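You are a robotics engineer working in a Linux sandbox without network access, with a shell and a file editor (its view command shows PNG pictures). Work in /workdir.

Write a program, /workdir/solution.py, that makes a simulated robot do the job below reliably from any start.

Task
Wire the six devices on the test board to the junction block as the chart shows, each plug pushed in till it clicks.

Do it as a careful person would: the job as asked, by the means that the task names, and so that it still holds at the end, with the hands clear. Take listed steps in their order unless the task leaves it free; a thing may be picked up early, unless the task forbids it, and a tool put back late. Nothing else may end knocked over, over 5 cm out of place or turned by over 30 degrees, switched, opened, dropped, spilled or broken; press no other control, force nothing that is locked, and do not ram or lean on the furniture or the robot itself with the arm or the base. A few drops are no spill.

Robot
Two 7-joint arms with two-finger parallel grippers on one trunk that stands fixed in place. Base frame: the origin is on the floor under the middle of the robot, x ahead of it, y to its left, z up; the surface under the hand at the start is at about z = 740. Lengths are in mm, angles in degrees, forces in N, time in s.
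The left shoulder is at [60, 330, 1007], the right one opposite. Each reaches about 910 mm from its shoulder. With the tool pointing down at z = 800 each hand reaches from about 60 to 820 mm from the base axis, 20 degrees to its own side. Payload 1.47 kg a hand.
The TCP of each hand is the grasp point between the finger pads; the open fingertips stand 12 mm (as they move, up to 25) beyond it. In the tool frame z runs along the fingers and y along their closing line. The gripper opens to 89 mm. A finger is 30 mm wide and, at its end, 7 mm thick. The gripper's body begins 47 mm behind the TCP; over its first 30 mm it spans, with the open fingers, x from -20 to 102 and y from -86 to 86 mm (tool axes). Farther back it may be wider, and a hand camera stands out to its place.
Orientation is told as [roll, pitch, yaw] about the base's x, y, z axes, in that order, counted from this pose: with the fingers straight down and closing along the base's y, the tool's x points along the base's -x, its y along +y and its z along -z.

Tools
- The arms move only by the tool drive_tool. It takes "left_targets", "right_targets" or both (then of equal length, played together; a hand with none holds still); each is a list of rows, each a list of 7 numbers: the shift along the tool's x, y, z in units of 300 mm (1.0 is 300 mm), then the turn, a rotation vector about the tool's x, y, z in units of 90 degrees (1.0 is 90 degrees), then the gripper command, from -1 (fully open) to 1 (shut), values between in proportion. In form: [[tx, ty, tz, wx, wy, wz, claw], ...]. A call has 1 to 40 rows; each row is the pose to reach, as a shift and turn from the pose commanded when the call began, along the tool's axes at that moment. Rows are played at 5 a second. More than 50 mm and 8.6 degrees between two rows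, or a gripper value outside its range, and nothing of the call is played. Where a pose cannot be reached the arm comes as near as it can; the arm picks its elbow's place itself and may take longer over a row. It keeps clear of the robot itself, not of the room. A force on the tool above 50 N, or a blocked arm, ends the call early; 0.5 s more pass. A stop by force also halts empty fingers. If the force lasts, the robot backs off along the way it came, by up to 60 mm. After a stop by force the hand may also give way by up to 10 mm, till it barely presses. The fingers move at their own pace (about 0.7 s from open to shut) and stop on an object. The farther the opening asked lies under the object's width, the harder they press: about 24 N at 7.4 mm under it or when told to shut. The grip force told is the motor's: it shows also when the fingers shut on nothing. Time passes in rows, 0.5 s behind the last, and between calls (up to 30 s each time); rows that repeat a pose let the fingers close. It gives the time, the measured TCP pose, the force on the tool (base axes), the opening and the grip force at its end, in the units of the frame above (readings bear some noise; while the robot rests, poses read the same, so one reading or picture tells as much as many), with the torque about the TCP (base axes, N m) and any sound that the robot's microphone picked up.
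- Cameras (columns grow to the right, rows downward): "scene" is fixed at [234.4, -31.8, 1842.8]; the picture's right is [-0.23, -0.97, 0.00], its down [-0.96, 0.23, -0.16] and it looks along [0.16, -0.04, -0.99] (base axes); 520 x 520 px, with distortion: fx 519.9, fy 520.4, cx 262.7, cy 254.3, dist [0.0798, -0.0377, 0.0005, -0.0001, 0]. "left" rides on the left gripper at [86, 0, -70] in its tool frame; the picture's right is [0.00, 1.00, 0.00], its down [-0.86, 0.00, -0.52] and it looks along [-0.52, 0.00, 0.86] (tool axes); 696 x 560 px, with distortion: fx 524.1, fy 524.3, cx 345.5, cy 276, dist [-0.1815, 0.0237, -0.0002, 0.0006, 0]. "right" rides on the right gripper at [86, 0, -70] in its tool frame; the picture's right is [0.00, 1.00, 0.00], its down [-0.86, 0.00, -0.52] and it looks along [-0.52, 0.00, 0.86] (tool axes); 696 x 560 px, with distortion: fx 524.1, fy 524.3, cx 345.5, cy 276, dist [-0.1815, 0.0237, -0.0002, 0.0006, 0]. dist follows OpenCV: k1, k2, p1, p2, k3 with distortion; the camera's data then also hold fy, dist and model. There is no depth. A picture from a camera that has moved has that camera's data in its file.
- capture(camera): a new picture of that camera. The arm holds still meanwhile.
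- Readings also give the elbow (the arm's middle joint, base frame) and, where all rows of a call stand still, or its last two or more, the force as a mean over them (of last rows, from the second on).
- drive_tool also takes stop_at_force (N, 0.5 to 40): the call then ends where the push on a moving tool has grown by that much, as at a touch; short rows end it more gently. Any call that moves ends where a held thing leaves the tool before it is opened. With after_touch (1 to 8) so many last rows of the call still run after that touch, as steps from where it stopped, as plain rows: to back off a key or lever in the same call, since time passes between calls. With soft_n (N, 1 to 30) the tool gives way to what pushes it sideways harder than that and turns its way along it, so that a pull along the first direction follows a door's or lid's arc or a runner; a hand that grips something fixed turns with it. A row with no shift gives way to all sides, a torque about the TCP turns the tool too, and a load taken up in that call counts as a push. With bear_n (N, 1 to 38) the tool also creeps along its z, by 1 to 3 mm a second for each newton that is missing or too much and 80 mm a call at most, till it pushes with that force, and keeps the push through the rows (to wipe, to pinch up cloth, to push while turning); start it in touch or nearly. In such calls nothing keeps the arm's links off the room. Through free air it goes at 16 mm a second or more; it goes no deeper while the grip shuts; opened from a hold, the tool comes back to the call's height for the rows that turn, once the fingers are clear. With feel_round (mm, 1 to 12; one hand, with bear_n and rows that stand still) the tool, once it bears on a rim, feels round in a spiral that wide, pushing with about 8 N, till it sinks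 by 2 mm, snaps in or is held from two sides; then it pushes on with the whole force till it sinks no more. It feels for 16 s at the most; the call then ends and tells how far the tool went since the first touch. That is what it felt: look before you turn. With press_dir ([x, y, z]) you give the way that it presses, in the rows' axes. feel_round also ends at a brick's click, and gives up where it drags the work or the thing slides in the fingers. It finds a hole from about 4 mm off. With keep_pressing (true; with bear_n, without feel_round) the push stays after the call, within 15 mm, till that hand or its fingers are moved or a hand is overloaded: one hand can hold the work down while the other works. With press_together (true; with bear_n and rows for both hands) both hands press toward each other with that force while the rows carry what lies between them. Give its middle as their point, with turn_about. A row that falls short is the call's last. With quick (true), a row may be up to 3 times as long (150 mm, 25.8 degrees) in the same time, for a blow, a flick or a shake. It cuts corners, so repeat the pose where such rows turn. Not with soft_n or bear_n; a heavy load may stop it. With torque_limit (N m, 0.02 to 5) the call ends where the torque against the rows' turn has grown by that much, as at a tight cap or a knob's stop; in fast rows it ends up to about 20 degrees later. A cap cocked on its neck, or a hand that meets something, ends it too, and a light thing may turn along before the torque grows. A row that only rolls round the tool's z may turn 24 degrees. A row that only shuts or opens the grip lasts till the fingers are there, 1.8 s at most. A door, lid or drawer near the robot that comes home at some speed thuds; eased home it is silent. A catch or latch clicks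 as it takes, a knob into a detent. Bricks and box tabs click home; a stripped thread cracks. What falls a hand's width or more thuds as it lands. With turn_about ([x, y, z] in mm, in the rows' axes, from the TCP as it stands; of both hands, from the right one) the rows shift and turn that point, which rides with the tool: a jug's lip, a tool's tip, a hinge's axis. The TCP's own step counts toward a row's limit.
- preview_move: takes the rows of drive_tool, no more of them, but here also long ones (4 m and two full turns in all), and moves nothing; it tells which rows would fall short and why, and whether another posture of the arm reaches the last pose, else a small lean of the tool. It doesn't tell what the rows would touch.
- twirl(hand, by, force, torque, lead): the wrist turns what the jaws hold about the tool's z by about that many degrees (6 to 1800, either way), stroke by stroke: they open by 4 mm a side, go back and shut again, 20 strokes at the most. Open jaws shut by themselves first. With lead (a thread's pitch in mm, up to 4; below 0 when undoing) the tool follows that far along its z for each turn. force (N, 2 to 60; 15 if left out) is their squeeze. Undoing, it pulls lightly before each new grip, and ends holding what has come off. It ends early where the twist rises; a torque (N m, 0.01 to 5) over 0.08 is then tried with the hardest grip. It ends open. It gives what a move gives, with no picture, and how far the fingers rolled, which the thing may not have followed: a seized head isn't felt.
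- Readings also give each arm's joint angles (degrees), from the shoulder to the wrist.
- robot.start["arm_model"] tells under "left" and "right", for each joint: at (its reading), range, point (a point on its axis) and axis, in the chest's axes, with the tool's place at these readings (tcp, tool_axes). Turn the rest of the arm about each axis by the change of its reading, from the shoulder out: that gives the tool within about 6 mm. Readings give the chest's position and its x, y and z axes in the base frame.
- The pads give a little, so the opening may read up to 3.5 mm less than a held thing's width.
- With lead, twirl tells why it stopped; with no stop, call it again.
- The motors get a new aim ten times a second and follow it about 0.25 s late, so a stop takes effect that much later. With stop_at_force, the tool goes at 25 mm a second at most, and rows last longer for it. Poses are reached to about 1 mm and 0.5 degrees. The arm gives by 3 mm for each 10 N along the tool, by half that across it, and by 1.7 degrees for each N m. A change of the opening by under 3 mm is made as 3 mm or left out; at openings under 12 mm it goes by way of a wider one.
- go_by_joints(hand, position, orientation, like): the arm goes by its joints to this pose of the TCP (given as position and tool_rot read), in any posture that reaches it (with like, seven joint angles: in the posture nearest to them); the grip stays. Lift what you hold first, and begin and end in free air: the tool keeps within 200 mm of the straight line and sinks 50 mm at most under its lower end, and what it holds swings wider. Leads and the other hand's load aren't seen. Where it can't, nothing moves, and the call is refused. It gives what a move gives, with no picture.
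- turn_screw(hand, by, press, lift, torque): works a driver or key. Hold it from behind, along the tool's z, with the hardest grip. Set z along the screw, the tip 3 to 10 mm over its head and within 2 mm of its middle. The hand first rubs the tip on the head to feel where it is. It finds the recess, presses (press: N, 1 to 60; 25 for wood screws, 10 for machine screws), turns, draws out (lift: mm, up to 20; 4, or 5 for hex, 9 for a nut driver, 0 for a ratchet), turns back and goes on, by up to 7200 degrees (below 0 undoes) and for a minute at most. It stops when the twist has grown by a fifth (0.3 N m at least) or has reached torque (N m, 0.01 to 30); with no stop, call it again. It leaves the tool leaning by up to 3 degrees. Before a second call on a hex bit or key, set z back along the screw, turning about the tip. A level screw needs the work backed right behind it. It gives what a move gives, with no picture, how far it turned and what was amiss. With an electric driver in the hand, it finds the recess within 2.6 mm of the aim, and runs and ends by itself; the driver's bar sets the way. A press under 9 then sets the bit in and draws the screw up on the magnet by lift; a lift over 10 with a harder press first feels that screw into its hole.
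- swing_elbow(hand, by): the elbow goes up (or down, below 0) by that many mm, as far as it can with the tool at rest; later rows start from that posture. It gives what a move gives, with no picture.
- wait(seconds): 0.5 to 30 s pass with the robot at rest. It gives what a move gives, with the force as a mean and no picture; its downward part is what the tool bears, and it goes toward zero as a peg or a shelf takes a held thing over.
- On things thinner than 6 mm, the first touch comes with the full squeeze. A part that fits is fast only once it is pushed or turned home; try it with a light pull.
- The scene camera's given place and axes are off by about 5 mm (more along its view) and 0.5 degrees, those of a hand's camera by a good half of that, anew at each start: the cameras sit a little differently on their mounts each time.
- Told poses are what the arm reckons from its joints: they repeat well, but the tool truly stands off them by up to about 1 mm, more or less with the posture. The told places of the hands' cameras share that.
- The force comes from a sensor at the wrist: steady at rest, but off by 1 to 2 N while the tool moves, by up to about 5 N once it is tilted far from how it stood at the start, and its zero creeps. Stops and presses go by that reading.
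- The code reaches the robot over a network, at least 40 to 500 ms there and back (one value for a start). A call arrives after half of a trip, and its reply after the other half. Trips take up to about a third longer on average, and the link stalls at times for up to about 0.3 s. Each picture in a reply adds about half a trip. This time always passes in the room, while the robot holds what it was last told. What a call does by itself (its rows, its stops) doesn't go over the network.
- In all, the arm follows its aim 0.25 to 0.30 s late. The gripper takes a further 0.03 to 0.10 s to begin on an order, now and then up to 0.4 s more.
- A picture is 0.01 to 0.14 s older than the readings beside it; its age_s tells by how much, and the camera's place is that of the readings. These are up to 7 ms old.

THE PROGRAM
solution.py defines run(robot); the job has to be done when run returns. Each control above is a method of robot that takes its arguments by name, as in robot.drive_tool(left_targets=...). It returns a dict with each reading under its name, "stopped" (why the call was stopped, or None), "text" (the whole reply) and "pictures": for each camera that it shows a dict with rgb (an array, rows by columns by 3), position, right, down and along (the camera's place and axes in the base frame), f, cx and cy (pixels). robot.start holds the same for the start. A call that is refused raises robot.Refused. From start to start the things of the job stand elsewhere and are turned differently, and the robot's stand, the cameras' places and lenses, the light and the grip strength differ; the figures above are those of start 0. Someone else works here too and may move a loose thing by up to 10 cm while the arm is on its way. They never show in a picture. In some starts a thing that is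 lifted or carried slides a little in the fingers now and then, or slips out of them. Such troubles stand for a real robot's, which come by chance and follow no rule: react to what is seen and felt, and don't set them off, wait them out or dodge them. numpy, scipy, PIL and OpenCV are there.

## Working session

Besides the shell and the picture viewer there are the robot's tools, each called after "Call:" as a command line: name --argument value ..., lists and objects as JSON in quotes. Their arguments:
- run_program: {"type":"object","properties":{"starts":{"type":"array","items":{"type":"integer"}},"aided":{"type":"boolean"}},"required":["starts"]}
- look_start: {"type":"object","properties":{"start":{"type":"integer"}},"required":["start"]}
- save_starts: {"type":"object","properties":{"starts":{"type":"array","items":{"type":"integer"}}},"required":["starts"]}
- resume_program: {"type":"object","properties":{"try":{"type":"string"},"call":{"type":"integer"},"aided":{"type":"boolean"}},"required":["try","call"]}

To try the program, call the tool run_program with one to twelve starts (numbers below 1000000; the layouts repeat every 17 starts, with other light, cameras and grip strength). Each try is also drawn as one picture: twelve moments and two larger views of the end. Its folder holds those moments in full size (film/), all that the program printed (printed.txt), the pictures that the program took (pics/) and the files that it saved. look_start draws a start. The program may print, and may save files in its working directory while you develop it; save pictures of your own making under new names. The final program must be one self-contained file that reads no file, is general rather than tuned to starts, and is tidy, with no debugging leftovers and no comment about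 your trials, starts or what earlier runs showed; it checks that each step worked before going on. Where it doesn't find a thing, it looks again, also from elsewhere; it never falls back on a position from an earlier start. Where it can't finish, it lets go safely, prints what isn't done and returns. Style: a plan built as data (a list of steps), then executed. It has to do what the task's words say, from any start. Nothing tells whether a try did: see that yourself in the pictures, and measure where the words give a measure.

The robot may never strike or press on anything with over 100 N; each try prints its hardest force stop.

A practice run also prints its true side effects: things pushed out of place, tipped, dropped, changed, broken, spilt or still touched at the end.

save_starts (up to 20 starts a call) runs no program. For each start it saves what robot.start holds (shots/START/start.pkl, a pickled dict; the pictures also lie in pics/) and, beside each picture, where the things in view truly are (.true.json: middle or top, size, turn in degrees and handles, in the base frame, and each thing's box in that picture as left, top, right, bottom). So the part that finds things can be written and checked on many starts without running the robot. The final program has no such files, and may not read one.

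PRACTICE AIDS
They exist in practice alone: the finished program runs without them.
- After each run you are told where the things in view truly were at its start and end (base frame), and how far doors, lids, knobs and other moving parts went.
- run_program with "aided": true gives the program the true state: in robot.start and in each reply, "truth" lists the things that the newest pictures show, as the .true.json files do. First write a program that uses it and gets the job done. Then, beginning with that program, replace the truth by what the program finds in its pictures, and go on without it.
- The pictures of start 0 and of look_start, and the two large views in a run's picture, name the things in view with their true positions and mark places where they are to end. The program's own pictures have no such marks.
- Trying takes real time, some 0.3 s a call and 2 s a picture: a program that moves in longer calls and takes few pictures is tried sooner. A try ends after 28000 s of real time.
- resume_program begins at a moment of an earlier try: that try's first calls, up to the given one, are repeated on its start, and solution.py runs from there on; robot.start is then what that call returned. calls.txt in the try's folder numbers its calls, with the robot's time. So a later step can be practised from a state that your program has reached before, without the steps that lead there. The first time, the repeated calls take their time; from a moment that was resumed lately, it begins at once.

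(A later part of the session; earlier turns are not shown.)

```bash
cd /workdir; cat src/20_plugs.py src/25_map.py
```

```text
# ---------------------------------------------------------------- plugs on the table

CABLE_THICKNESS = 5.0
PLUG_RADIUS = 7.5
PLUG_HALF_LENGTH = 25.0
# A plug from its boot to its nose: distance from its middle, and radius there.
PLUG_OUTLINE = np.array([(-26.0, 3.2), (-18.0, 4.5), (-15.5, 7.5), (16.0, 7.5), (16.1, 4.5), (25.0, 4.5)])
# The rims round it: distance from its middle, radius, the angle in view, and the sides that may be the lighter one
# (1 toward the nose, -1 toward the boot).
PLUG_RIMS = np.array([(-26.0, 3.2, 70.0, -1.0, -1.0), (-15.3, 7.5, 60.0, -1.0, -1.0), (-15.3, 7.5, 40.0, -1.0, -1.0),
                      (2.1, 7.4, 25.0, 1.0, 1.0), (15.6, 7.5, 35.0, -1.0, 1.0), (25.0, 4.5, 30.0, 0.0, 1.0)])
PLUG_Z = TABLE_Z + PLUG_RADIUS


@dataclass(eq=False)
class Plug:
    """A plug lying on the table; its nose points toward the azimuth."""
    middle: np.ndarray
    azimuth: float
    colour: str
    score: float = 0.0

    def overlaps(self, other):
        return np.linalg.norm(self.middle - other.middle) < 12.0

    def gap_to(self, other):
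        """How differently two plugs lie; two degrees count as a mm."""
        return np.linalg.norm(self.middle - other.middle) + abs(wrap(self.azimuth - other.azimuth)) / 2


@dataclass(frozen=True)
class Part:
    """A part to take a plug by: how far along the plug the fingers come down, its width, and their opening."""
    along: float
    width: float
    opening: float


BODY, NOSE, BOOT = Part(-3.7, 15.0, 28.0), Part(33.0, 9.0, 18.0), Part(-33.0, 6.0, 16.0)


def plug_zones(along, across):
    """Which points of a plug's plane lie on its dark nose, on its metal ring and on its coloured body."""
    return [(along > start) & (along < end) & (np.abs(across) < half)
            for start, end, half in ((17.5, 24.0, 3.2), (4.0, 14.5, 4.6), (-13.0, 0.0, 4.6))]


class TableView:
    """What a view shows of the blue table: how far each pixel is covered, and how dark it is."""

    def __init__(self, view):
        self.view = view
        self.rgb = cv2.GaussianBlur(view.rgb.astype(np.float32), (0, 0), 0.9)
        light = self.rgb.mean(axis=-1) + 1.0
        blue = (self.rgb[..., 2] - self.rgb[..., 0]) / (3.0 * light)
        counts, edges = np.histogram(blue, np.arange(-0.05, 0.25, 0.004))
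        counts = ndimage.gaussian_filter1d(counts / blue.size, 1.5)
        peaks = np.flatnonzero((counts == ndimage.maximum_filter1d(counts, 11)) & (counts > 0.012))
        mat_blue = edges[peaks[-1]] + 0.002 if len(peaks) else 1.0
        lack = mat_blue - 0.012 - blue
        full_lack = np.maximum(0.8 * ndimage.maximum_filter(lack, 5) - 0.04, 0.06)
        self.cover = np.clip(lack / full_lack, 0.0, 1.0).astype(np.float32)
        mat = (self.cover < 0.3).astype(np.float32)
        mat_light = cv2.blur(light * mat, (121, 121)) / (cv2.blur(mat, (121, 121)) + 1e-3)
        self.light = np.log(light).astype(np.float32)
        self.shade = np.log(light / (mat_light + 1.0)).astype(np.float32)

    def covered(self, points):
        return self.view.sample(points, self.cover)

    def beyond_outline(self, along, across, middle, azimuth):
        """How far points of the plug's plane lie outside its outline as the camera sees it."""
        sight = middle - self.view.place
        lean_along, lean_across = (sight @ level(azimuth + turn) / sight[2] for turn in (0.0, 90.0))
        across = np.abs(across) / np.hypot(1.0, lean_across)
        beyond = np.inf
        for share in (-0.9, -0.5, 0.0, 0.5, 0.9):
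            place = along - share * lean_along * np.interp(along, *PLUG_OUTLINE.T)
            side = across - np.interp(place, *PLUG_OUTLINE.T) * np.sqrt(1.0 - share ** 2)
            shoulder = np.minimum(place - 16.0, across - 4.5)
            beyond = np.minimum(beyond, np.max([side, place - PLUG_HALF_LENGTH,
                                                np.where(place > 16.0, shoulder, side)], axis=0))
        return beyond

    def fit_plug(self, middle, azimuth):
        """The plug that best explains the picture near a guess; None if it is no plug."""
        along, across = grid(np.zeros(3), 30, 14, 0.7).transpose(2, 0, 1)[:2]
        beyond = self.beyond_outline(along, across, middle, azimuth)
        edge = -np.tanh(beyond / 0.8) * (np.abs(beyond) < 3.0) * (along > -24.0)

        nose, ring, body = plug_zones(along, across)
        contrast = 0.15 * np.abs(edge).sum() * (ring / ring.sum() - nose / nose.sum())

        def laid(values):
            return grid(middle + [values[0], values[1], 0.0], 30, 14, 0.7,
                        level(azimuth + 3.0 * values[2]), level(azimuth + 3.0 * values[2] + 90.0))

        def misfit(values):
            points = laid(values)
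            return -np.sum(edge * self.covered(points) + contrast * self.view.sample(points + 4.0 * UP, self.light))

        best = minimize(misfit, np.zeros(3), method="Nelder-Mead",
                        options={"initial_simplex": 1.5 * np.eye(4, 3), "xatol": 0.1, "fatol": 1.0, "maxfev": 120}).x
        points = laid(best)
        if not self.view.shows(points[beyond < 1.0]).all():
            return None
        cover, light = self.covered(points), self.view.sample(points + 4.0 * UP, self.light)
        inside, round_it = beyond < -1.5, (beyond > 1.5) & (beyond < 4.0) & (along > -24.0)
        score = cover[inside].mean() - cover[round_it].mean()
        rgb = self.view.sample(points + 4.0 * UP, self.rgb)
        yellow = rgb[..., 2] < 0.35 * (rgb[..., 0] + rgb[..., 1])
        colour = "yellow" if yellow[body].mean() > 0.5 else "grey"
        plug = Plug(middle + [best[0], best[1], 0.0], wrap(azimuth + 3.0 * best[2]), colour, score)
        plug.f = dict(score=score, cb=cover[body].mean(), cn=cover[nose].mean(), ci=cover[inside].mean(), rn=np.percentile(light[ring], 80) - np.median(light[nose]),
                      rb=np.percentile(light[ring], 90) - np.median(light[body]), bn=np.median(light[body]) - np.median(light[nose]), sh=np.median(self.view.sample(points + 4 * UP, self.shade)[nose]),
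                      yb=yellow[body].mean(), yr=yellow[ring].mean(), sb=np.subtract(*np.percentile(light[body], [85, 15])))
        return plug

    def plugs(self, board, centre, half_x, half_y):
        """The plugs in a rectangle of the table, off the board."""
        step = 1.5
        points = grid(np.append(centre[:2], PLUG_Z), half_x + 30, half_y + 30, step)
        cover, light = self.covered(points), self.view.sample(points + 4.0 * UP, self.light)
        offsets, azimuths, scores = grid(np.zeros(3), 33, 33, step), np.arange(-180.0, 180.0, 10.0), []
        for azimuth in azimuths:
            along, across = offsets @ level(azimuth), np.abs(offsets @ level(azimuth + 90.0))
            beyond = np.maximum(across - np.interp(along, *PLUG_OUTLINE.T), along - PLUG_HALF_LENGTH)
            inside, round_it = (beyond < -1.0) & (along > -24.0), (beyond > 2.0) & (beyond < 5.0) & (along > -24.0)
            nose, ring, _ = plug_zones(along, across)
            shape, contrast = inside / inside.sum() - round_it / round_it.sum(), ring / ring.sum() - nose / nose.sum()
            scores.append(cv2.filter2D(cover, -1, shape) + 0.4 * np.minimum(cv2.filter2D(light, -1, contrast), 0.8))
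        score = np.max(scores, axis=0) * (self.view.shows(points) & ~board.spans(points, 5.0))
        turn = np.argmax(scores, axis=0)
        found = []
        for i, j in np.argwhere((score == ndimage.maximum_filter(score, 7)) & (score > 0.55)):
            plug = self.fit_plug(points[i, j], azimuths[turn[i, j]])
            if plug is not None and not board.spans(plug.middle, 5.0):
                plug.f['coarse'] = score[i, j]
                found.append(plug)
        return found


def distinct(plugs):
    """Of sightings of one plug, keep the best."""
    kept = []
    for plug in sorted(plugs, key=lambda plug: -plug.score):
        if not any(plug.overlaps(other) for other in kept):
            kept.append(plug)
    return kept


def identify(expected, seen, others):
    """The seen plug that is the expected one, rather than one of the others, which may have been nudged."""
    unknown = 60.0
    costs = [[(plug.gap_to(expected) + abs(wrap(plug.azimuth - expected.azimuth)) / 2) / 3,
              *(plug.gap_to(other) for other in others), *[unknown] * len(seen)] for plug in seen]
    pairs = zip(*linear_sum_assignment(np.reshape(costs, (len(seen), 1 + len(others) + len(seen)))))
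    return next((seen[row] for row, column in pairs if column == 0), None)


class TableMap:
    """What the pictures so far tell of the table: where loose plugs lie, and where it is bare."""
    STEP = 2.0

    def __init__(self, board):
        self.board = board
        self.points = grid(np.array([board.origin[0] - 100.0, board.origin[1], TABLE_Z + 2.0]), 320, 760, self.STEP)
        self.bare = np.zeros(self.points.shape[:2], bool)
        self.plugs = []

    def update(self, view):
        """Take in a view, and tell the plugs that it shows."""
        table, shown = TableView(view), view.shows(self.points)
        if not shown.any():
            return []
        self.bare[shown] = table.covered(self.points)[shown] < 0.45
        low, high = self.points[shown].min(axis=0), self.points[shown].max(axis=0)
        found = table.plugs(self.board, (low + high) / 2, *(high - low)[:2] / 2)
        unseen = [plug for plug in self.plugs if not view.shows(grid(plug.middle, 35, 35, 35)).all()
                  and not any(plug.overlaps(other) for other in found)]
        self.plugs = unseen + found
        return found

    def lookup(self, values, points, order=1):
        """The values of an array over the map at some points; zero off the map."""
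        places = np.moveaxis((points - self.points[0, 0])[..., :2] / self.STEP, -1, 0)
        return ndimage.map_coordinates(np.float32(values), places, order=order)

    def bare_without(self, plug):
        """Where the table will be bare once a plug's lead is lifted, as far as that lead can be told from others."""
        wide = ndimage.binary_dilation(ndimage.binary_opening(~self.bare, np.ones((17, 17))), iterations=2)
        leads, _ = ndimage.label(ndimage.binary_dilation(~self.bare & ~wide), np.ones((3, 3)))
        own, *others = (self.lookup(leads, one.middle[None], 0)[0] for one in (plug, *self.plugs))
        return self.bare | (leads == own) if own > 0 and others.count(own) <= 2 else self.bare

    def bulky(self):
        """Where things lie that are thicker than a cable."""
        return ndimage.binary_dilation(ndimage.binary_opening(~self.bare, np.ones((5, 5))), None, 5, ~self.bare)

    def clearance(self, bare):
        """How far each point of the map is from the nearest one that is not bare."""
        return ndimage.distance_transform_edt(bare) * self.STEP

    def crowding(self, plug, part, taken):
        """The share of the fingers' room on both sides of a plug's part that is taken."""
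        along, across = level(plug.azimuth), level(plug.azimuth + 90.0)
        strips = [grid(plug.middle + part.along * along + side * (part.opening + FINGER_THICKNESS) / 2 * across,
                       FINGER_HALF_WIDTH + 3.0, 4.0, 2.0, along, across) for side in (-1.0, 1.0)]
        return self.lookup(taken, np.array(strips)).mean()

    def forget(self, plug):
        """Take a plug's lead off the map, as it is lifted."""
        self.bare = self.bare_without(plug)
        self.plugs = [other for other in self.plugs if other is not plug]
```

```bash
cd /workdir; cat src/40_hand.py src/45_ways.py
```

```text
# ---------------------------------------------------------------- the arms

class ArmModel:
    """An arm's kinematics, to foresee its postures and choose those that keep clear of the joints' ends."""

    def __init__(self, model, chest):
        self.rest = np.radians(model["at"])
        self.limits = np.radians(model["range"]).T
        self.points = np.array(model["point"]) + chest
        self.axes = np.array([unit(axis) for axis in model["axis"]])
        self.tcp = np.array(model["tcp"]) + chest
        self.tool = Rotation.from_matrix(np.transpose(model["tool_axes"])).as_matrix()
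        self.shoulder = self.points[0]

    def forward(self, joints):
        """The joints' places and axes, the TCP and the tool's axes."""
        turns = Rotation.from_rotvec(self.axes * (joints - self.rest)[:, None]).as_matrix()
        turn, shift, points, axes = np.eye(3), np.zeros(3), [], []
        for point, axis, own_turn in zip(self.points, self.axes, turns):
            points.append(turn @ point + shift)
            axes.append(turn @ axis)
            shift = shift + turn @ (point - own_turn @ point)
            turn = turn @ own_turn
        return np.array(points), np.array(axes), turn @ self.tcp + shift, turn @ self.tool

    def step(self, joints, aim, wish=np.zeros(7)):
        """The least change of the joints that takes the tool toward an aim, apart from a wished change."""
        points, axes, tcp, tool = self.forward(joints)
        jacobian = np.hstack([np.cross(axes, tcp - points) / 1000, axes]).T
        miss = np.append((aim.place - tcp) / 1000, Rotation.from_matrix(aim.axes @ tool.T).as_rotvec())
        change = jacobian.T @ np.linalg.solve(jacobian @ jacobian.T + 1e-4 * np.eye(6), miss - jacobian @ wish)
        return np.clip(joints + change + wish, *self.limits)

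    def ease(self, joints, aim):
        """About how many degrees are left till a joint's end, or till the elbow or wrist comes low."""
        points, _, tcp, _ = self.forward(joints)
        return min(np.degrees(np.min(np.abs(joints - self.limits))), (points[3, 2] - TABLE_Z - 200.0) / 4.0,
                   (points[5, 2] - TABLE_Z - 80.0) / 3.0, 40.0 - 5.0 * np.linalg.norm(aim.place - tcp))

    def ease_along(self, joints, poses):
        """The least ease on a path; the arm follows it with the least change of its joints."""
        least = self.ease(joints, poses[0])
        for start, end in zip(poses, poses[1:]):
            for share in np.linspace(0.0, 1.0, 2 + int(start.rows_to(end, 200.0)))[1:]:
                aim = start.toward(end, share)
                joints = self.step(self.step(joints, aim), aim)
                least = min(least, self.ease(joints, aim))
                if least <= 0.0:
                    return least
        return least

    def posture(self, pose, swivel):
        """Joint angles for a pose, with the wrist unwound and the elbow swivelled outward by an angle."""
        joints = np.radians([0.0, 40.0, 0.0, 90.0, 0.0, 50.0, 0.0])
        first = Pose(self.forward(joints)[2], 0.0, 0.0)
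        for share in np.clip(np.linspace(-0.3, 1.2, 32), 0.0, 1.0):
            wish = 0.4 * (np.radians(swivel) - joints[2]) * np.eye(7)[2]
            joints = self.step(joints, first.toward(pose, share), wish)
        return self.step(joints, pose)

    def best_posture(self, poses):
        """The posture to begin a path in, and the least ease that it leads to."""
        best, most = None, -np.inf
        for swivel in (0.0, 45.0, -30.0, 70.0, 90.0, 110.0, 130.0):
            joints = self.posture(poses[0], swivel)
            ease = min(self.ease_along(joints, poses), 20.0)
            if ease > most + 2.0:
                best, most = joints, ease
            if most >= 18.0:
                break
        return best, most


class Hand:
    """One arm with its gripper and camera."""

    def __init__(self, robot, side):
        self.robot, self.side = robot, side
        self.outward = 1.0 if side == "left" else -1.0
        self.arm = ArmModel(robot.start["arm_model"][side], np.array(robot.start["chest position"]))
        self.reply = robot.start
        self.mount_error = np.zeros(6)
        self.board = None
        self.opening = FULL_OPENING
        self.sounds = ""
        self.rest = Pose(np.array([380.0, self.outward * 540.0, TABLE_Z + 330.0]), self.outward * 20.0, CAMERA_LEAN)
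        self.pose = Pose(self.place, 0.0, 0.0)
        self.resume_from_readings()

    def reading(self, name):
        return np.array(self.reply[f"{self.side}_{name}"])

    @property
    def place(self):
        return self.reading("position")

    @property
    def force(self):
        return self.reading("ft_force")

    @property
    def width(self):
        return float(self.reading("width"))

    @property
    def holds(self):
        return self.opening == 0.0 and self.width > 3.0

    @property
    def axes(self):
        return Rotation.from_euler("xyz", self.reading("tool_rot"), degrees=True).as_matrix() @ FINGERS_DOWN

    def resume_from_readings(self):
        """Take the measured pose as the commanded one, as the robot does after a stop."""
        axes = self.aimed_axes = self.axes
        azimuth = self.pose.azimuth + wrap(azimuth_of(axes[:, 1]) + 90.0 - self.pose.azimuth)
        self.pose = Pose(self.place, azimuth, np.degrees(np.arctan2(axes[2, 0], -axes[2, 2])))

    def heading(self, point):
        return azimuth_of(point - self.arm.shoulder)

    def reaches(self, poses):
        return self.arm.best_posture(poses)[1] > 5.0

    def play(self, poses, **options):
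        """Play poses as rows; True if all of them were played."""
        claw = 1.0 - 2.0 * self.opening / FULL_OPENING
        for first in range(0, len(poses), 40):
            part, back = poses[first:first + 40], self.aimed_axes.T
            rows = [[*(back @ (pose.place - self.pose.place) / 300.0),
                     *(Rotation.from_matrix(back @ pose.axes).as_rotvec(degrees=True) / 90.0), claw]
                    for pose in part]
            try:
                self.reply = self.robot.drive_tool(**{f"{self.side}_targets": np.array(rows).tolist()}, **options)
            except self.robot.Refused as refusal:
                raise Trouble(f"a move of the {self.side} hand was refused ({refusal})") from refusal
            self.pose, self.aimed_axes = part[-1], part[-1].axes
            self.sounds += "".join(line for line in self.reply["text"].splitlines() if line.startswith("heard"))
            if self.reply["stopped"] or "out of reach" in self.reply["text"]:
                self.resume_from_readings()
                return False
        return True

    def path(self, waypoints, speed, ramp=3):
        """Rows through the waypoints at no more than this speed (mm/s), which builds up over some rows."""
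        corners = [self.pose, *waypoints]
        lengths = [max(start.rows_to(end, speed), 1e-3) for start, end in zip(corners, waypoints)]
        ends = np.cumsum([0.0, *lengths])
        count = int(np.ceil(ends[-1] + ramp - 1.0)) if ends[-1] > 0.5 else 1
        pace = np.minimum(np.minimum(np.arange(1, count + 1), np.arange(count, 0, -1)), ramp)
        rows = []
        for along in np.cumsum(pace) / pace.sum() * ends[-1]:
            leg = min(np.searchsorted(ends, along) - 1, len(lengths) - 1)
            rows.append(corners[leg].toward(corners[leg + 1], (along - ends[leg]) / lengths[leg]))
        return rows

    def move(self, *waypoints, speed=220.0, ramp=3, opening=None, settle=0):
        """Go through the waypoints and rest for some rows; it is a Trouble not to arrive."""
        if opening is not None:
            self.opening = opening
        if not self.play(self.path(waypoints, speed, ramp) + [waypoints[-1]] * settle):
            raise Trouble(f"the {self.side} hand did not arrive ({self.reply['stopped'] or 'out of reach'})")

    def touch(self, goal, force=3.0):
        """Creep toward the goal; True if something is met on the way."""
        return not self.play(self.path([goal], 11.0, 1), stop_at_force=force)

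    def grip(self, opening):
        """Set the fingers and tell the opening that they came to."""
        self.opening = opening
        self.play([self.pose])
        return self.width

    def swing(self, pose, joints):
        """Go through free air by the joints; False if the arm finds no way."""
        orientation = Rotation.from_matrix(pose.axes @ FINGERS_DOWN.T).as_euler("xyz", degrees=True)
        try:
            self.reply = self.robot.go_by_joints(hand=self.side, position=pose.place.tolist(),
                                                 orientation=orientation.tolist(), like=np.degrees(joints).tolist())
        except self.robot.Refused:
            return False
        self.pose = pose
        self.resume_from_readings()
        return True

    def swing_to(self, pose, *ahead):
        """Go to a pose, into a posture that suits the poses ahead; if need be, by way of a plain pose."""
        joints, _ = self.arm.best_posture([pose, *ahead])
        if not self.swing(pose, joints):
            plain = Pose(np.array([420.0, self.outward * 330.0, TABLE_Z + 330.0]), 0.0, 0.0)
            self.swing(plain, self.arm.posture(plain, 0.0))
            if not self.swing(pose, joints):
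                self.move(pose)

    def prepare(self, *ahead):
        """Change the posture where the present one would not do for the poses ahead."""
        path = [self.pose, *ahead]
        ease = self.arm.ease_along(np.radians(self.reading("joint angles")), path)
        if ease < 12.0:
            joints, most = self.arm.best_posture(path)
            if most > ease + 3.0:
                self.swing(self.pose, joints)

    def rise(self):
        if self.place[2] < TRAVEL_Z - 10.0:
            self.move(self.pose.at_height(TRAVEL_Z))

    @property
    def parked(self):
        return np.linalg.norm(self.place - self.rest.place) < 20.0

    def park(self):
        if not self.parked:
            self.rise()
            self.swing_to(self.rest)

    def picture(self):
        return self.robot.capture(camera=self.side)["pictures"][self.side]

    def look(self):
        return View(self.picture(), self.mount_error, self.width)


# ---------------------------------------------------------------- grips and ways

# The fingers take a plug at a slant, with the camera on the side of its cable. Raising the
# fingers by a right angle then stands the plug on its nose, and the wrist stays clear of the table.
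PICK_TILT, PLUG_IN_TILT, CARRY_TILT = -20.0, 70.0, 50.0
NOSE_IN_TOOL = np.array([-26.9, 0.0, 33.1])
RELEASE_OPENING = 22.0
SEAT_DEPTH = 10.0
# At this height a lead's second plug hangs clear of the table, so far ahead of the TCP.
HANGING_Z, HANGING_AHEAD = TABLE_Z + 460.0, 70.0
# It is lowered onto the table at one distance from the socket, and drawn to the other.
LANDING_DISTANCE, TAIL_DISTANCE = 280.0, 235.0
# How far from its socket the free plug of a lead can be taken without a pull.
SLACK_DISTANCE = 290.0
# How far from its shoulder a hand picks things up with ease.
EASY_REACH = 680.0
# Speeding up over one period of the hanging lead keeps it from swinging.
SWING_ROWS = 6
# The lower rim of the camera and of the gripper's body, in the tool's axes.
GRIPPER_RIM = np.array([(x, y, -47.0) for x, half in ((102.0, 25.0), (60.0, 25.0), (20.0, 60.0), (-20.0, 60.0))
                        for y in (-half, 0.0, half)])


@dataclass
class Grip:
    """A way to take a lying plug: the tool's tilt and turn from the plug's azimuth, and the fingers' height."""
    hand: Hand
    part: Part = BODY
    tilt: float = PICK_TILT
    turn: float = 180.0
    height: float = 0.6

    def pose(self, plug):
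        """The fingers round the plug, with their lowest corner just on the table."""
        heading = self.hand.heading(plug.middle)
        azimuth = heading + wrap(plug.azimuth + self.turn - heading)
        sine, cosine = np.sin(np.radians(abs(self.tilt))), np.cos(np.radians(self.tilt))
        to_axis = FINGER_REACH - (PLUG_RADIUS - FINGER_HALF_WIDTH * sine) / cosine
        spot = plug.middle + self.part.along * level(plug.azimuth)
        return Pose(spot - to_axis * tool_axes(azimuth, self.tilt)[:, 2], azimuth, self.tilt)

    def way(self, plug):
        pose = self.pose(plug)
        return [pose.shifted(130.0 * UP), pose, pose.shifted(100.0 * UP)]

    def close_look(self, plug):
        heading = self.hand.heading(plug.middle)
        azimuth = heading + np.clip(self.pose(plug).azimuth - heading, -130.0, 130.0)
        return looking_at(plug.middle, 280.0, azimuth, 20.0)

    def hits(self, plug, margin=0.0):
        """Whether the gripper would meet the devices or the plugs in them."""
        pose = self.pose(plug)
        ahead, left, up = self.hand.board.from_base(pose.place + GRIPPER_RIM @ pose.axes.T).T
        return np.any((ahead > np.where(up < 62.0, -40.0, -24.0) - margin) & (ahead < PLATE_BACK + margin)
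                      & (np.abs(left) < PLATE_END + margin) & (up < 110.0))


@dataclass
class Hold:
    """How a plug sits in the fingers: its shift toward the wrist and along the tool's y, and its pitch."""
    inward: float = 0.0
    aside: float = 0.0
    pitch: float = 0.0

    @property
    def tilt(self):
        """The tool's tilt that stands the plug upright."""
        return PLUG_IN_TILT - self.pitch

    @property
    def axes(self):
        """In the tool's axes: toward the wrist, aside, and toward the plug's nose."""
        return tool_axes(0.0, self.tilt).T * [-1.0, -1.0, -1.0]

    @property
    def nose(self):
        pivot = NOSE_IN_TOOL - 32.0 * Hold().axes[:, 2]
        return pivot + self.axes @ [self.inward, self.aside, 32.0]

    def nose_at(self, place, azimuth, lean=0.0):
        """The pose that has the plug's nose at a place, and the plug upright but for a lean."""
        return Pose(place - tool_axes(azimuth, self.tilt - lean) @ self.nose, azimuth, self.tilt - lean)


def see_hold(hand, view):
    """Measure how the plug sits in the fingers, by the rims round it."""
    light = np.log(cv2.GaussianBlur(view.rgb.astype(np.float32).mean(axis=-1), (0, 0), 0.8) + 10.0)
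    along, radius, in_view, *lighter = PLUG_RIMS.T[..., None]
    angles = np.radians(in_view * np.linspace(-1.0, 1.0, 7))
    shifts = grid(np.zeros(3), 6.0, 2.4, 0.2)[:, ::2].reshape(-1, 1, 3)
    holds, scores = [Hold(pitch=pitch) for pitch in np.arange(-18.0, 18.1, 0.5)], []
    for hold in holds:
        sides = []
        for size in (radius - 0.35, radius + 0.35):
            rims = np.dstack(np.broadcast_arrays(size * np.cos(angles), size * np.sin(angles), along - PLUG_HALF_LENGTH))
            points = hold.nose + (rims.reshape(-1, 3) + shifts) @ hold.axes.T
            sides.append(view.sample(hand.place + points @ hand.axes.T, light))
        edges = np.tanh((sides[1] - sides[0]) / 0.15).reshape(-1, *angles.shape)
        scores.append(np.maximum(edges * lighter[0], edges * lighter[1]).mean(axis=(1, 2))
                      - 0.003 * abs(hold.pitch) - 0.004 * np.linalg.norm(shifts[:, 0], axis=1))
    i, j = np.unravel_index(np.argmax(scores), np.shape(scores))
    log("HOLD", np.array([*shifts[j, 0, :2], holds[i].pitch]), round(float(-scores[i][j]), 2))
    if scores[i][j] < 0.42:
        raise Trouble("the plug has moved in the fingers")
    return Hold(*shifts[j, 0, :2], holds[i].pitch)


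def way_in(hand, socket):
    """Poses of approach, hover, seat and retreat; the tool is turned outward to ease the wrist."""
    azimuth = hand.board.yaw + hand.outward * (20.0 if socket in PORTS else 30.0)
    mouth, hold = hand.board.socket(socket), Hold()
    seat = hold.nose_at(mouth - SEAT_DEPTH * UP, azimuth)
    back = seat.shifted(-28.0 * seat.axes[:, 2])
    away = Pose(back.place + 140.0 * UP - 50.0 * level(azimuth), azimuth, CARRY_TILT - 10.0)
    return [hold.nose_at(mouth + 100.0 * UP, azimuth, PLUG_IN_TILT - CARRY_TILT),
            hold.nose_at(mouth + 42.0 * UP, azimuth), seat, back, away]


def hanging_over(spot, azimuth):
    return Pose(spot - HANGING_AHEAD * level(azimuth), azimuth, CARRY_TILT).at_height(HANGING_Z)


def way_up(hand, place):
    """The pose that lifts a lead from a place till it hangs free, clear of the board."""
    ahead, left, _ = hand.board.from_base(place)
    spot = hand.board.to_base([np.clip(ahead, -190.0, -130.0), left, 0.0])
    return replace(hanging_over(spot, hand.heading(spot) + hand.outward * 30.0), tilt=CAMERA_LEAN)


@dataclass
class Lay:
    """How a link is begun: which hand takes a plug to which socket, and which way the tail is laid from there."""
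    hand: Hand
    colour: str
    socket: str
    direction: float

    def on_table(self, distance, turn=0.0):
        foot = np.append(self.hand.board.socket(self.socket)[:2], PLUG_Z)
        return foot + distance * level(self.direction + self.hand.outward * turn)

    @property
    def tail(self):
        """How the second plug comes to lie; the bend of its cable turns it a little."""
        return Plug(self.on_table(TAIL_DISTANCE, -5.0), self.direction + self.hand.outward * 19.0, self.colour)

    def way_down(self):
        """Poses that land the hanging plug and then draw it toward the socket, so that the cable stays straight."""
        approach = way_in(self.hand, self.socket)[0]
        over = hanging_over(self.on_table(LANDING_DISTANCE), approach.azimuth)
        return [over, *(over.toward(approach, share).at_height(TABLE_Z + height)
                        for share, height in ((0.05, 420.0), (0.15, 340.0))), approach]

    def way_from(self, place):
        return [way_up(self.hand, place), *self.way_down(), *way_in(self.hand, self.socket)[1:]]


# ---------------------------------------------------------------- handling a plug

# The steps of pushing a plug home: the force, and how far the hand leans ahead to free a plug that sticks.
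PUSHES = ((7.0, 0.0), (12.0, 0.0), (16.0, 0.0), (19.0, 0.0), (20.5, 0.0), (20.5, 1.5), (20.5, -1.5),
          (21.0, 3.0), (21.0, -3.0), (24.0, 0.0), (27.0, 0.0), (30.0, 0.0))
# Where it is aimed in the tries, from the middle of the socket as seen.
AIM_OFFSETS = np.array([(0.0, 0.0, 0.0), (0.0, 0.0, 0.0), (-1.7, 0.0, 0.0), (1.7, 0.0, 0.0),
                        (0.0, 1.7, 0.0), (0.0, -1.7, 0.0)])


def shut_on(hand, part):
    if not part.width - 2.5 < hand.grip(0.0) < BODY.width + 2.6:
        hand.grip(part.opening)
        raise Trouble("the fingers did not close on a plug")


def take(grip, plug, lift):
    """Feel for the table beside a plug, shut the fingers and lift it."""
    hand, pose = grip.hand, grip.pose(plug)
    hand.move(grip.way(plug)[0], pose.shifted(22.0 * UP), opening=grip.part.opening)
    if not hand.touch(pose.shifted(-4.0 * UP)) or hand.place[2] > pose.place[2] + grip.height + 2.0:
        raise Trouble("the fingers did not come down on the table")
    hand.play([hand.pose.at_height(max(hand.pose.place[2] + 0.6, pose.place[2] + grip.height - 1.0))])
    shut_on(hand, grip.part)
    hand.move(pose.shifted(lift * UP))


def set_down(grip, plug):
    """Lay the held plug on the table like the given one, and let go."""
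    hand, pose = grip.hand, grip.pose(plug)
    hand.move(pose.at_height(hand.place[2]), pose.shifted(25.0 * UP), speed=150.0)
    hand.touch(pose.shifted(-4.0 * UP))
    hand.play([hand.pose.shifted(1.0 * UP)])
    hand.grip(grip.part.opening)
    hand.rise()


def push_home(hand, hold, mouth):
    """Push the held plug into the socket under it; True if it clicks.

    The arm gives way along the tool's x and in its tilt, so the push is built up against both, in steps.
    Each step also yields to the sideways force, and keeps the fingers over the socket.
    """
    azimuth = hand.pose.azimuth
    ahead, aside, stiff = level(azimuth), level(azimuth + 90.0), tool_axes(azimuth, hold.tilt)[:, 0]

    def nose():
        return hand.place + hand.axes @ hold.nose

    def press(push, lean):
        force = hand.force - free
        aim[:] += (np.clip(0.7 * ((mouth - nose()) @ ahead + lean), -4.0, 4.0) * ahead
                   + np.clip(0.3 * (force @ aside), -2.0, 2.0) * aside
                   + np.clip(0.8 * (force[2] - push), -5.0, 20.0) * stiff)
        hand.play([hold.nose_at(aim, azimuth, 0.08 * push)] * 3)

    aim = mouth + 5.0 * UP
    for _ in range(4):
        hand.move(hold.nose_at(aim, azimuth), speed=60.0, settle=2)
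        miss = (mouth - nose()) * [1.0, 1.0, 0.0]
        if np.linalg.norm(miss) < 0.45:
            break
        aim += 0.8 * miss
    free, hand.sounds = hand.force, ""
    aim -= 8.0 * UP
    hand.move(hold.nose_at(aim, azimuth), speed=15.0)
    depths = []
    for push, lean in PUSHES:
        press(push, lean)
        depths.append(mouth[2] - nose()[2])
        log("PUSH", push, lean, (np.array([ahead, aside, UP]) @ (nose() - mouth)).round(1), (np.array([ahead, aside, UP]) @ (hand.force - free)).round(1))
        on_the_rim = len(depths) == 3 and depths[2] - depths[0] < 1.0
        if "snap" in hand.sounds or on_the_rim or depths[-1] > SEAT_DEPTH + 1.5:
            break
    press(4.0, 0.0)
    return "snap" in hand.sounds


def plug_in(hand, socket):
    """Bring the held plug over a socket, aim it by sight, push it home and let go."""
    approach, hover, seat, back, away = way_in(hand, socket)
    hand.move(approach, speed=150.0)
    hand.prepare(hover, seat, back, away)
    for offset in AIM_OFFSETS:
        hand.move(hover, speed=120.0, settle=2)
        view = hand.look()
        hold, ring = see_hold(hand, view), find_ring(view, hand.board.socket(socket), 3.0)
        log("RING", socket, None if ring is None else (ring - hand.board.socket(socket)).round(1))
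        mouth = hand.board.socket(socket) if ring is None else ring
        if push_home(hand, hold, mouth + hand.board.axes @ offset):
            hand.grip(RELEASE_OPENING)
            hand.move(hand.pose.shifted(back.place - seat.place), away, speed=150.0)
            return
        hand.move(hand.pose.shifted(18.0 * UP), speed=40.0)
    raise Trouble(f"the plug did not click into the {socket}")


def unplug(hand, socket):
    """Take the plug in a socket and draw it out; the hand begins at the end of its way in."""
    approach, hover, seat, back, _ = way_in(hand, socket)
    hand.move(back, speed=120.0, opening=RELEASE_OPENING + 2.0, settle=2)
    if hand.touch(seat, 6.0):
        hand.move(back, speed=60.0)
        raise Trouble(f"the fingers do not get round the plug in the {socket}")
    shut_on(hand, BODY)
    hand.move(seat.shifted(12.0 * seat.axes[:, 0]), hover, speed=25.0)
    hand.move(approach)
```

```bash
cd /workdir; cat src/50_job.py; cat e2.py dev.py; cat t28.py
```

```text
# ---------------------------------------------------------------- the work

@dataclass
class LooseEnd:
    """The second plug of a lead: the socket of the first, how it lies or should lie, and the tries left at it."""
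    anchor: str
    plug: Plug
    tries: int = 3


class Job:
    """The state of the work, and the actions that a plan is made of."""

    def __init__(self, robot):
        self.hands = [Hand(robot, side) for side in ("left", "right")]
        self.board = self.table = self.loose_end = None
        self.links = {}
        self.seated = set()
        self.tried_plugs, self.tried_lays, self.missed_takes = [], [], []

    def hand_on(self, side):
        return self.hands[0 if side > 0.0 else 1]

    def other(self, hand):
        return self.hand_on(-hand.outward)

    def bring(self, hand, pose, *ahead):
        """Bring an empty hand to a pose in free air, with the other hand out of its way."""
        self.other(hand).park()
        hand.rise()
        hand.swing_to(pose.at_height(max(pose.place[2], TRAVEL_Z)), pose, *ahead)
        if pose.place[2] < TRAVEL_Z or hand.opening < FULL_OPENING:
            hand.move(pose, opening=FULL_OPENING, settle=0 if hand.opening == FULL_OPENING else 3)

    def make_ready(self, hand, way):
        """Have a hand at work, in a posture for a way."""
        if hand.parked or not self.other(hand).parked:
            self.bring(hand, *way)
        else:
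            hand.prepare(*way)

    def park(self):
        for hand in self.hands:
            hand.park()

    def let_go(self):
        """After a trouble, lay down what is held and raise the hands."""
        for hand in self.hands:
            if hand.holds:
                with suppress(Trouble):
                    hand.rise()
                    spot = self.board.to_base([-200.0, self.board.from_base(hand.place)[1], PLUG_RADIUS])
                    wish = self.loose_end.plug if self.loose_end else Plug(spot, hand.outward * -160.0, "")
                    self.lay_down(Grip(hand), self.free_place(hand, wish, self.table.bare))
            if hand.opening == 0.0:
                hand.grip(BODY.opening)
            with suppress(Trouble):
                hand.rise()

    # ------------------------------------------------------------ getting to know the place

    def find_board(self):
        for y in (-1.0, -200.0, 200.0):
            hand = self.hand_on(y)
            self.bring(hand, looking_at(np.array([560.0, y, TABLE_Z]), 420.0))
            self.board = find_board([hand.look()])
            if self.board:
                return
        raise Trouble("the junction block is not in view")

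    def calibrate(self, hand):
        """Look at the sockets from several sides, to learn how the camera sits on its mount."""
        poses = [looking_at(self.board.to_base([0.0, hand.outward * left, 45.0]), distance,
                            hand.outward * azimuth, tilt)
                 for left, distance, azimuth, tilt in ((60, 240, -65, 20), (160, 240, 65, 20),
                                                       (220, 230, 20, 31), (110, 210, 20, 60))]
        self.bring(hand, *poses)
        pictures = [hand.picture()]
        for pose in poses[1:]:
            hand.move(pose)
            pictures.append(hand.picture())
        hand.mount_error, hand.board = fit_mount(pictures, self.board)
        self.board, self.table = hand.board, TableMap(hand.board)

    def read_chart(self):
        foot, facing, hand = self.board.to_base([PLATE_BACK + 70.0, 0.0, 0.0]), 0.0, self.hands[0]
        for distance in (460.0, 460.0, 520.0, 420.0):
            self.bring(hand, looking_at(foot + 20.0 * UP, distance, facing / 2, 68.0))
            view = hand.look()
            with suppress(Trouble):
                foot, facing = find_chart(view, self.board)
                self.links = {link.device: link for link in read_chart(view, foot, facing)}
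                return
            hand = self.hand_on(foot[1])
        raise Trouble("the chart cannot be read")

    def survey(self):
        """Map the table in front of the board, beginning on the side of the hand that is at work."""
        side = -1.0 if self.hands[0].parked else 1.0
        for ahead, left in ((-170, 420), (-200, 140), (-200, -140), (-170, -420)):
            hand = self.hand_on(side * left)
            self.bring(hand, looking_at(self.board.to_base([ahead, side * left, 0.0]), 440.0, 0.0, 20.0))
            self.table.update(hand.look())

    # ------------------------------------------------------------ picking up

    def look_for(self, hand, plug, ahead):
        """Find a plug where it lay or was laid, and see it from close by."""
        others = [other for other in self.table.plugs if other is not plug and other.colour == plug.colour]
        close = True
        for turn in (40.0, -40.0, 0.0, 0.0):
            for looker in (hand, self.other(hand)):
                pose = (Grip(looker).close_look(plug) if close else
                        looking_at(plug.middle, 400.0, looker.heading(plug.middle) + looker.outward * turn, 20.0))
                if looker.reaches([pose]):
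                    break
            self.bring(looker, pose, *(ahead if looker is hand and hand.reaches([pose, *ahead]) else ()))
            seen = [other for other in self.table.update(looker.look()) if other.colour == plug.colour]
            found = identify(plug, seen, others)
            log("FOUND", close, found and ((found.middle - plug.middle).round()[:2], round(wrap(found.azimuth - plug.azimuth)), 'crowd', round(self.table.crowding(found, BODY, ~self.table.bare), 2), 'hits', Grip(hand).hits(found)))
            if found and close and np.linalg.norm(found.middle - plug.middle) < 60.0:
                return found
            plug, close = found or plug, found is not None
        self.loose_end = None
        raise Trouble(f"the {plug.colour} plug is not where it should be")

    def free_place(self, hand, wish, bare):
        """A place near the wished one where a plug lies free, and where a hand can pick it up."""
        spots = grid(self.board.to_base([-220.0, 0.0, PLUG_RADIUS]), 100, 620, 10.0).reshape(-1, 3)
        spots = spots[np.linalg.norm(spots - hand.arm.shoulder, axis=1) < EASY_REACH]
        if self.loose_end:
            spots = spots[np.linalg.norm(spots - self.board.socket(self.loose_end.anchor), axis=1) < SLACK_DISTANCE]
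        grip, choices, clearance = Grip(hand), [], self.table.clearance(bare)
        for turn in (0.0, -25.0, 25.0, -50.0, 50.0, -90.0, 90.0, -140.0, 140.0):
            azimuth = wish.azimuth + turn
            room = np.min([self.table.lookup(clearance, spots + along * level(azimuth))
                           for along in (-35.0, 0.0, 25.0)], axis=0)
            costs = 0.08 * np.linalg.norm(spots - wish.middle, axis=1) + 0.25 * abs(turn) - np.minimum(room, 40.0)
            choices += [(cost, spot, azimuth) for cost, spot in zip(costs, spots)]
        for _, spot, azimuth in sorted(choices, key=lambda choice: choice[0]):
            plug = Plug(spot, azimuth, wish.colour)
            if not grip.hits(plug, 28.0) and abs(grip.pose(plug).azimuth - hand.heading(spot)) < 165.0:
                return plug
        raise Trouble("there is no free place on the table")

    def misses(self, grip, plug):
        """How often such a grip has failed at a plug."""
        return sum((old.part, old.height) == (grip.part, grip.height) and plug.overlaps(old_plug)
                   for old, old_plug in self.missed_takes)

    def lift(self, grip, plug, height, ahead):
        self.make_ready(grip.hand, grip.way(plug) + ahead)
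        try:
            take(grip, plug, height)
        except Trouble:
            self.missed_takes.append((grip, plug))
            raise
        self.table.forget(plug)

    def lay_down(self, grip, place):
        if self.loose_end:
            self.loose_end.plug = place
        set_down(grip, place)

    def shift(self, hand, plug):
        """Take a plug by any grip that fits, above the cables round it, and lay it where it is handy."""
        place, bulky = self.free_place(hand, plug, self.table.bare_without(plug)), self.table.bulky()

        def cost(grip):
            return self.table.crowding(plug, grip.part, bulky) + 0.03 * (grip.part != BODY) + 0.3 * self.misses(grip, plug)

        grips = [Grip(mover, part, tilt, turn, CABLE_THICKNESS) for mover, part, tilt, turn
                 in product((hand, self.other(hand)), (BODY, NOSE, BOOT), (0.0, 20.0), (180.0, 0.0))]
        for grip in sorted(grips, key=cost):
            way = grip.way(plug) + grip.way(place)
            if not grip.hits(plug) and abs(way[0].azimuth - way[-1].azimuth) < 180.0 and grip.hand.reaches(way):
                log("SHIFT", grip.hand.side, plug.middle[:2], round(plug.azimuth), place.middle[:2], round(place.azimuth), grip.part.along, grip.tilt, grip.turn, [round(float(cost(g)), 2) for g in grips[:12:4]])
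                self.lift(grip, plug, 50.0, grip.way(place))
                self.lay_down(grip, place)
                return place
        raise Trouble(f"the {plug.colour} plug cannot be reached")

    def awkwardness(self, grip, plug):
        """Zero where the gripper is free to take a plug; more the more is in its way."""
        return self.table.crowding(plug, BODY, ~self.table.bare) + 0.3 * grip.hits(plug)

    def pick_up(self, hand, plug, ahead):
        """Take a plug for plugging in; where it lies awkwardly, shift it first."""
        grip = Grip(hand)
        for _ in range(4):
            plug = self.look_for(hand, plug, grip.way(plug) + ahead)
            if self.loose_end:
                self.loose_end.plug = plug
            if self.awkwardness(grip, plug) < 0.03 and not self.misses(grip, plug) and hand.reaches(grip.way(plug)):
                self.lift(grip, plug, 100.0, ahead)
                return
            plug = self.shift(hand, plug)
        raise Trouble(f"the {plug.colour} plug does not lie free")

    # ------------------------------------------------------------ the first end of a lead

    def lays(self, link, hand, bare):
        """For each socket of a link that the hand serves, the lay with the most room for the tail, and its cost."""
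        clearance = self.table.clearance(bare)

        def cost(lay):
            spots = np.array([lay.on_table(distance, -4.0) for distance in (190.0, 215.0, 240.0, 265.0, 290.0)])
            repeats = sum(np.linalg.norm(old.tail.middle - lay.tail.middle) < 50.0 for old in self.tried_lays)
            turned = abs(abs(lay.direction - self.board.yaw) - 142.0)
            return (15.0 * repeats + 0.4 * turned + 8.0 * Grip(hand).hits(lay.tail)
                    - min(self.table.lookup(clearance, spots).min(), 50.0))

        for socket in (link.port, link.device) if hand.outward == link.side else (link.port,):
            lay = min((Lay(hand, link.colour, socket, self.board.yaw + hand.outward * turn)
                       for turn in range(122, 147, 4)), key=cost)
            yield cost(lay), lay

    def plug_cost(self, link, hand, plug):
        """How ill a plug suits a link and a hand. The lead's bend should curl to the side where the tail is laid."""
        partner = min((other for other in self.table.plugs if other is not plug), key=plug.gap_to, default=plug)
        curl = (partner.middle - plug.middle) @ level(plug.azimuth - 90.0)
        return (150.0 * min(self.awkwardness(Grip(hand), plug), 0.5) + 20.0 * (curl * hand.outward < 0.0)
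                - 0.08 * link.side * self.board.from_base(plug.middle)[1]
                + 30.0 * sum(plug.overlaps(old) for old in self.tried_plugs))

    def strain(self, link, plug, lay):
        """A cost for the arms' coming near their limits with both ends of a lead."""
        second, (socket,) = self.hand_on(link.side), link.sockets - {lay.socket}
        eases = (lay.hand.arm.best_posture(Grip(lay.hand).way(plug) + lay.way_from(plug.middle))[1],
                 second.arm.best_posture(Grip(second).way(lay.tail) + way_in(second, socket))[1])
        return 3.0 * np.clip(12.0 - np.array(eases), 0.0, 30.0).sum()

    def choose_beginning(self, link):
        """The plug to begin a link with, and its lay."""
        choices = []
        for plug in self.table.plugs:
            if plug.colour == link.colour:
                bare = self.table.bare_without(plug)
                choices += [(cost + self.plug_cost(link, hand, plug), plug, lay)
                            for hand in self.hands for cost, lay in self.lays(link, hand, bare)]
        least, best = np.inf, None
        for cost, plug, lay in sorted(choices, key=lambda choice: choice[0]):
            if cost < least and (cost := cost + self.strain(link, plug, lay)) < least:
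                least, best = cost, (plug, lay)
        if best is None:
            raise Trouble(f"no loose {link.colour} lead is in view")
        log("CHOOSE", link, best[1].hand.side, best[0].middle[:2], best[1].socket, best[1].tail.middle[:2], round(best[1].direction), round(least), len(self.table.plugs))
        return best

    def lay_and_plug_in(self, lay):
        """Lift the held lead clear of all others, lay its tail down and push the held plug in."""
        hand = lay.hand
        self.tried_lays.append(lay)
        up, *ahead = lay.way_from(hand.place)
        over, *down = lay.way_down()
        hand.move(up, speed=150.0, ramp=SWING_ROWS)
        hand.prepare(*ahead)
        hand.move(over, speed=150.0, ramp=SWING_ROWS)
        hand.move(*down, speed=150.0)
        plug_in(hand, lay.socket)
        self.seated.add(lay.socket)
        self.loose_end = LooseEnd(lay.socket, lay.tail)

    def begin(self, link):
        self.survey()
        plug, lay = self.choose_beginning(link)
        self.tried_plugs.append(plug)
        self.pick_up(lay.hand, plug, lay.way_from(plug.middle))
        self.lay_and_plug_in(lay)

    def begin_again(self, link, socket):
        """Draw a lead's first plug out again, to lay its tail anew."""
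        hand = self.hand_on(link.side)
        self.survey()
        _, lay = min(self.lays(link, hand, self.table.bare), key=lambda choice: choice[0])
        log("AGAIN", link, lay.socket, lay.tail.middle[:2], round(lay.direction))
        *_, seat, back, away = way_in(hand, socket)
        self.bring(hand, away, back, seat, *lay.way_from(seat.place))
        unplug(hand, socket)
        self.seated.remove(socket)
        self.lay_and_plug_in(lay)

    # ------------------------------------------------------------ whole links

    def finish(self, link):
        hand, (socket,) = self.hand_on(link.side), link.sockets - self.seated
        self.loose_end.tries -= 1
        self.pick_up(hand, self.loose_end.plug, way_in(hand, socket))
        plug_in(hand, socket)
        self.seated.add(socket)
        self.loose_end, self.tried_plugs, self.tried_lays, self.missed_takes = None, [], [], []

    def wire(self, device):
        """Do what is still to do to join a device to its port."""
        link = self.links[device]
        seated = link.sockets & self.seated
        if seated == link.sockets:
            return
        if not (self.loose_end and self.loose_end.anchor in seated and self.loose_end.tries > 0):
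            self.loose_end = None
            if seated:
                self.begin_again(link, *seated)
            else:
                self.begin(link)
        self.finish(link)

    def check_sockets(self):
        """Look at all sockets; one that shows its hole has lost its plug."""
        for hand in self.hands:
            self.bring(hand, looking_at(self.board.to_base([0.0, hand.outward * 150.0, 45.0]), 400.0, 0.0, 50.0))
            view = hand.look()
            empty = {socket for socket in self.seated if SOCKETS[socket][1] * hand.outward > 0.0
                     and find_ring(view, hand.board.socket(socket), 2.0) is not None}
            log("EMPTY", empty)
            self.seated -= empty


# ---------------------------------------------------------------- the plan

@dataclass
class Step:
    """An action of the job; it is tried again after a trouble, and without a vital one the work cannot go on."""
    title: str
    action: Callable
    arguments: tuple = ()
    tries: int = 3
    vital: bool = False


def make_plan(job):
    """The outer devices come first, so that later leads end up in front of their loops."""
    devices = ("signal lamp", "emergency stop", "vacuum switch", "gate switch", "light barrier", "tag scanner")
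    wiring = [Step(f"wire the {device}", job.wire, (device,), tries=6) for device in devices]
    check = Step("check the sockets", job.check_sockets)
    return [Step("find the board", job.find_board, vital=True),
            *(Step(f"calibrate the {hand.side} camera", job.calibrate, (hand,), vital=True) for hand in job.hands[::-1]),
            Step("read the chart", job.read_chart, vital=True),
            *wiring, check, *wiring, check]


def carry_out(job, step):
    for _ in range(step.tries):
        try:
            step.action(*step.arguments)
            return True
        except Trouble as trouble:
            print(f"{step.title}: {trouble}")
            log("TROUBLE", trouble)
            job.let_go()
    return False


def run(robot):
    job = Job(robot)
    for step in make_plan(job):
        if not carry_out(job, step) and step.vital:
            print(f"Could not {step.title}.")
            break
    carry_out(job, Step("clear the hands", job.park))
    open_sockets = [socket for socket in SOCKETS if socket not in job.seated]
    print(f"Not plugged in: {', '.join(open_sockets)}." if open_sockets else "All six devices are wired.")

_run0=run
def run(robot):
    try: _run0(robot)
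    except Exception as e:
        import traceback; tb=traceback.extract_tb(e.__traceback__); print('EXC',repr(e),[(f.name,f.line[:60]) for f in tb[-3:]])
    robot.capture(camera='scene')


# ---- dev instrumentation
np.set_printoptions(suppress=True,precision=1,linewidth=200)
import pickle,sys,time
T0=time.time(); CAP=1500
LOG=open('log.txt','w')
def log(*a): print(*a,file=LOG,flush=True)
class Spy:
    def __init__(s,r): s.r=r; s.start=r.start; s.Refused=r.Refused; s.n=0; s.truth=r.start.get('truth'); s.pics=[]; s.last=r.start
    def __getattr__(s,name):
        f=getattr(s.r,name)
        def g(**kw):
            s.n+=1
            if s.last['t']>CAP and not(name=='capture' and kw['camera']=='scene'): raise RuntimeError('time cap')
            fr=sys._getframe(1); who=[]
            while fr and len(who)<3:
                if fr.f_code.co_name not in('play','move','picture','look','<listcomp>','<genexpr>','<lambda>'): who.append(fr.f_code.co_name)
                fr=fr.f_back
            who='<'.join(who[:2])
            try: r=f(**kw)
            except s.Refused as e: log(s.n,who,name,'REFUSED',e); raise
            if name=='capture':
                pic=r['pictures'][kw['camera']]
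                cv2.imwrite(f'c{s.n}.png',pic['rgb'][...,::-1])
                pickle.dump(dict({k:v for k,v in pic.items() if k!='rgb'},truth=r.get('truth',s.truth),who=who,cam=kw['camera'],reading={k:v for k,v in s.last.items() if k not in('pictures','truth')}),open(f'c{s.n}.pkl','wb'))
                log(s.n,who,'capture',kw['camera'])
                if 'lay_tail' in who:
                    v=View(pic)
                    for t in r.get('truth',[]):
                        q=(np.array(t['centre'])-v.place)@v.axes
                        if 'plug' in t['name'] and t['centre'][2]>755 and q[2]>200 and np.abs(q[:2]).max()<90: log('HANG',q,t['centre'])
                return r
            if name=='preview_move': log(s.n,who,'preview',r['text']); return r
            s.last=r
            if 'truth' in r: s.truth=r['truth']
            extra=[l[:150] for l in r['text'].split('\n') if not l.startswith(('t:','left_','right_','chest','left joints','right joints'))]
            for h in('left','right'):
                if kw.get('hand')==h or h+'_targets' in kw:
                    log(s.n,who,h[0].upper(),f"t{r['t']:.0f}/{time.time()-T0:.0f}",np.array(r[h+'_position']),np.round(r[h+'_tool_rot']).astype(int),'F',np.array(r[h+'_ft_force']),'w',r[h+'_width'],'j',np.round(r[h+'_joint angles']).astype(int),extra or '')
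            if name=='wait': log(s.n,who,'wait',r['left_ft_force'],r['right_ft_force'],extra or '')
            return r
        return g
_run=run
def run(robot): _run(Spy(robot))
from off import *; from sol import *; from t26 import R,patch,sheet
pics,C=pickle.load(open('tmp/cand.pk','rb'))
pos=[c for c in C if c['d']<4 and abs(c['daz'])<15]; neg=[c for c in C if c['d']>=7 and c['far']>70]
print(len(pos),len(neg))
for col in('grey','yellow'):
  print(col)
  for k in('coarse','score','cb','cn','ci','rn','rb','bn','sh','yb','yr','sb'):
    print('  ',k,np.percentile([c[k] for c in pos if c['col']==col],[0,2,10,50,90,98,100]),'|',np.percentile([c[k] for c in neg if c['col']==col] or [0],[0,10,50,90,100]))
print([np.percentile([abs(c[k]) for c in pos if c['who']!='surv'],[50,90,99]) for k in('dal','dac','daz')],np.mean([c['dal'] for c in pos]))
def ok(c): return c['score']>.25 and c['cb']>.85 and c['cn']>.6 and c['rn']>.55 and c['bn']>.15 and c['sh']<-.2 and c['yr']<.5 and (c['col']=='yellow' or c['rb']>.15)
print(sum(map(ok,pos)),sum(map(ok,neg)))
f=lambda c:patch(('',c['run'],c['c'],c['m']),c['az'])
A=[c for c in pos if not ok(c)]; B=[c for c in C if ok(c) and not(c['d']<4 and abs(c['daz'])<15) and c['far']>70]
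save(np.vstack([sheet([f(c) for c in A[:32]]),sheet([f(c) for c in B[:48]])]))
for c in A[:32]: print(c['c'],{k:round(float(c[k]),2) for k in('score','cb','cn','rn','rb','bn','sh','yr')})
tr=[r for r in R if r[0]=='pos' and (r[1],r[2]) in pics]
print(len(tr),sum(r[5] for r in tr),sum(any(ok(c) and (c['run'],c['c'])==(r[1],r[2]) and np.linalg.norm((c['m']-r[3])[:2])<5 for c in C) for r in tr))
```

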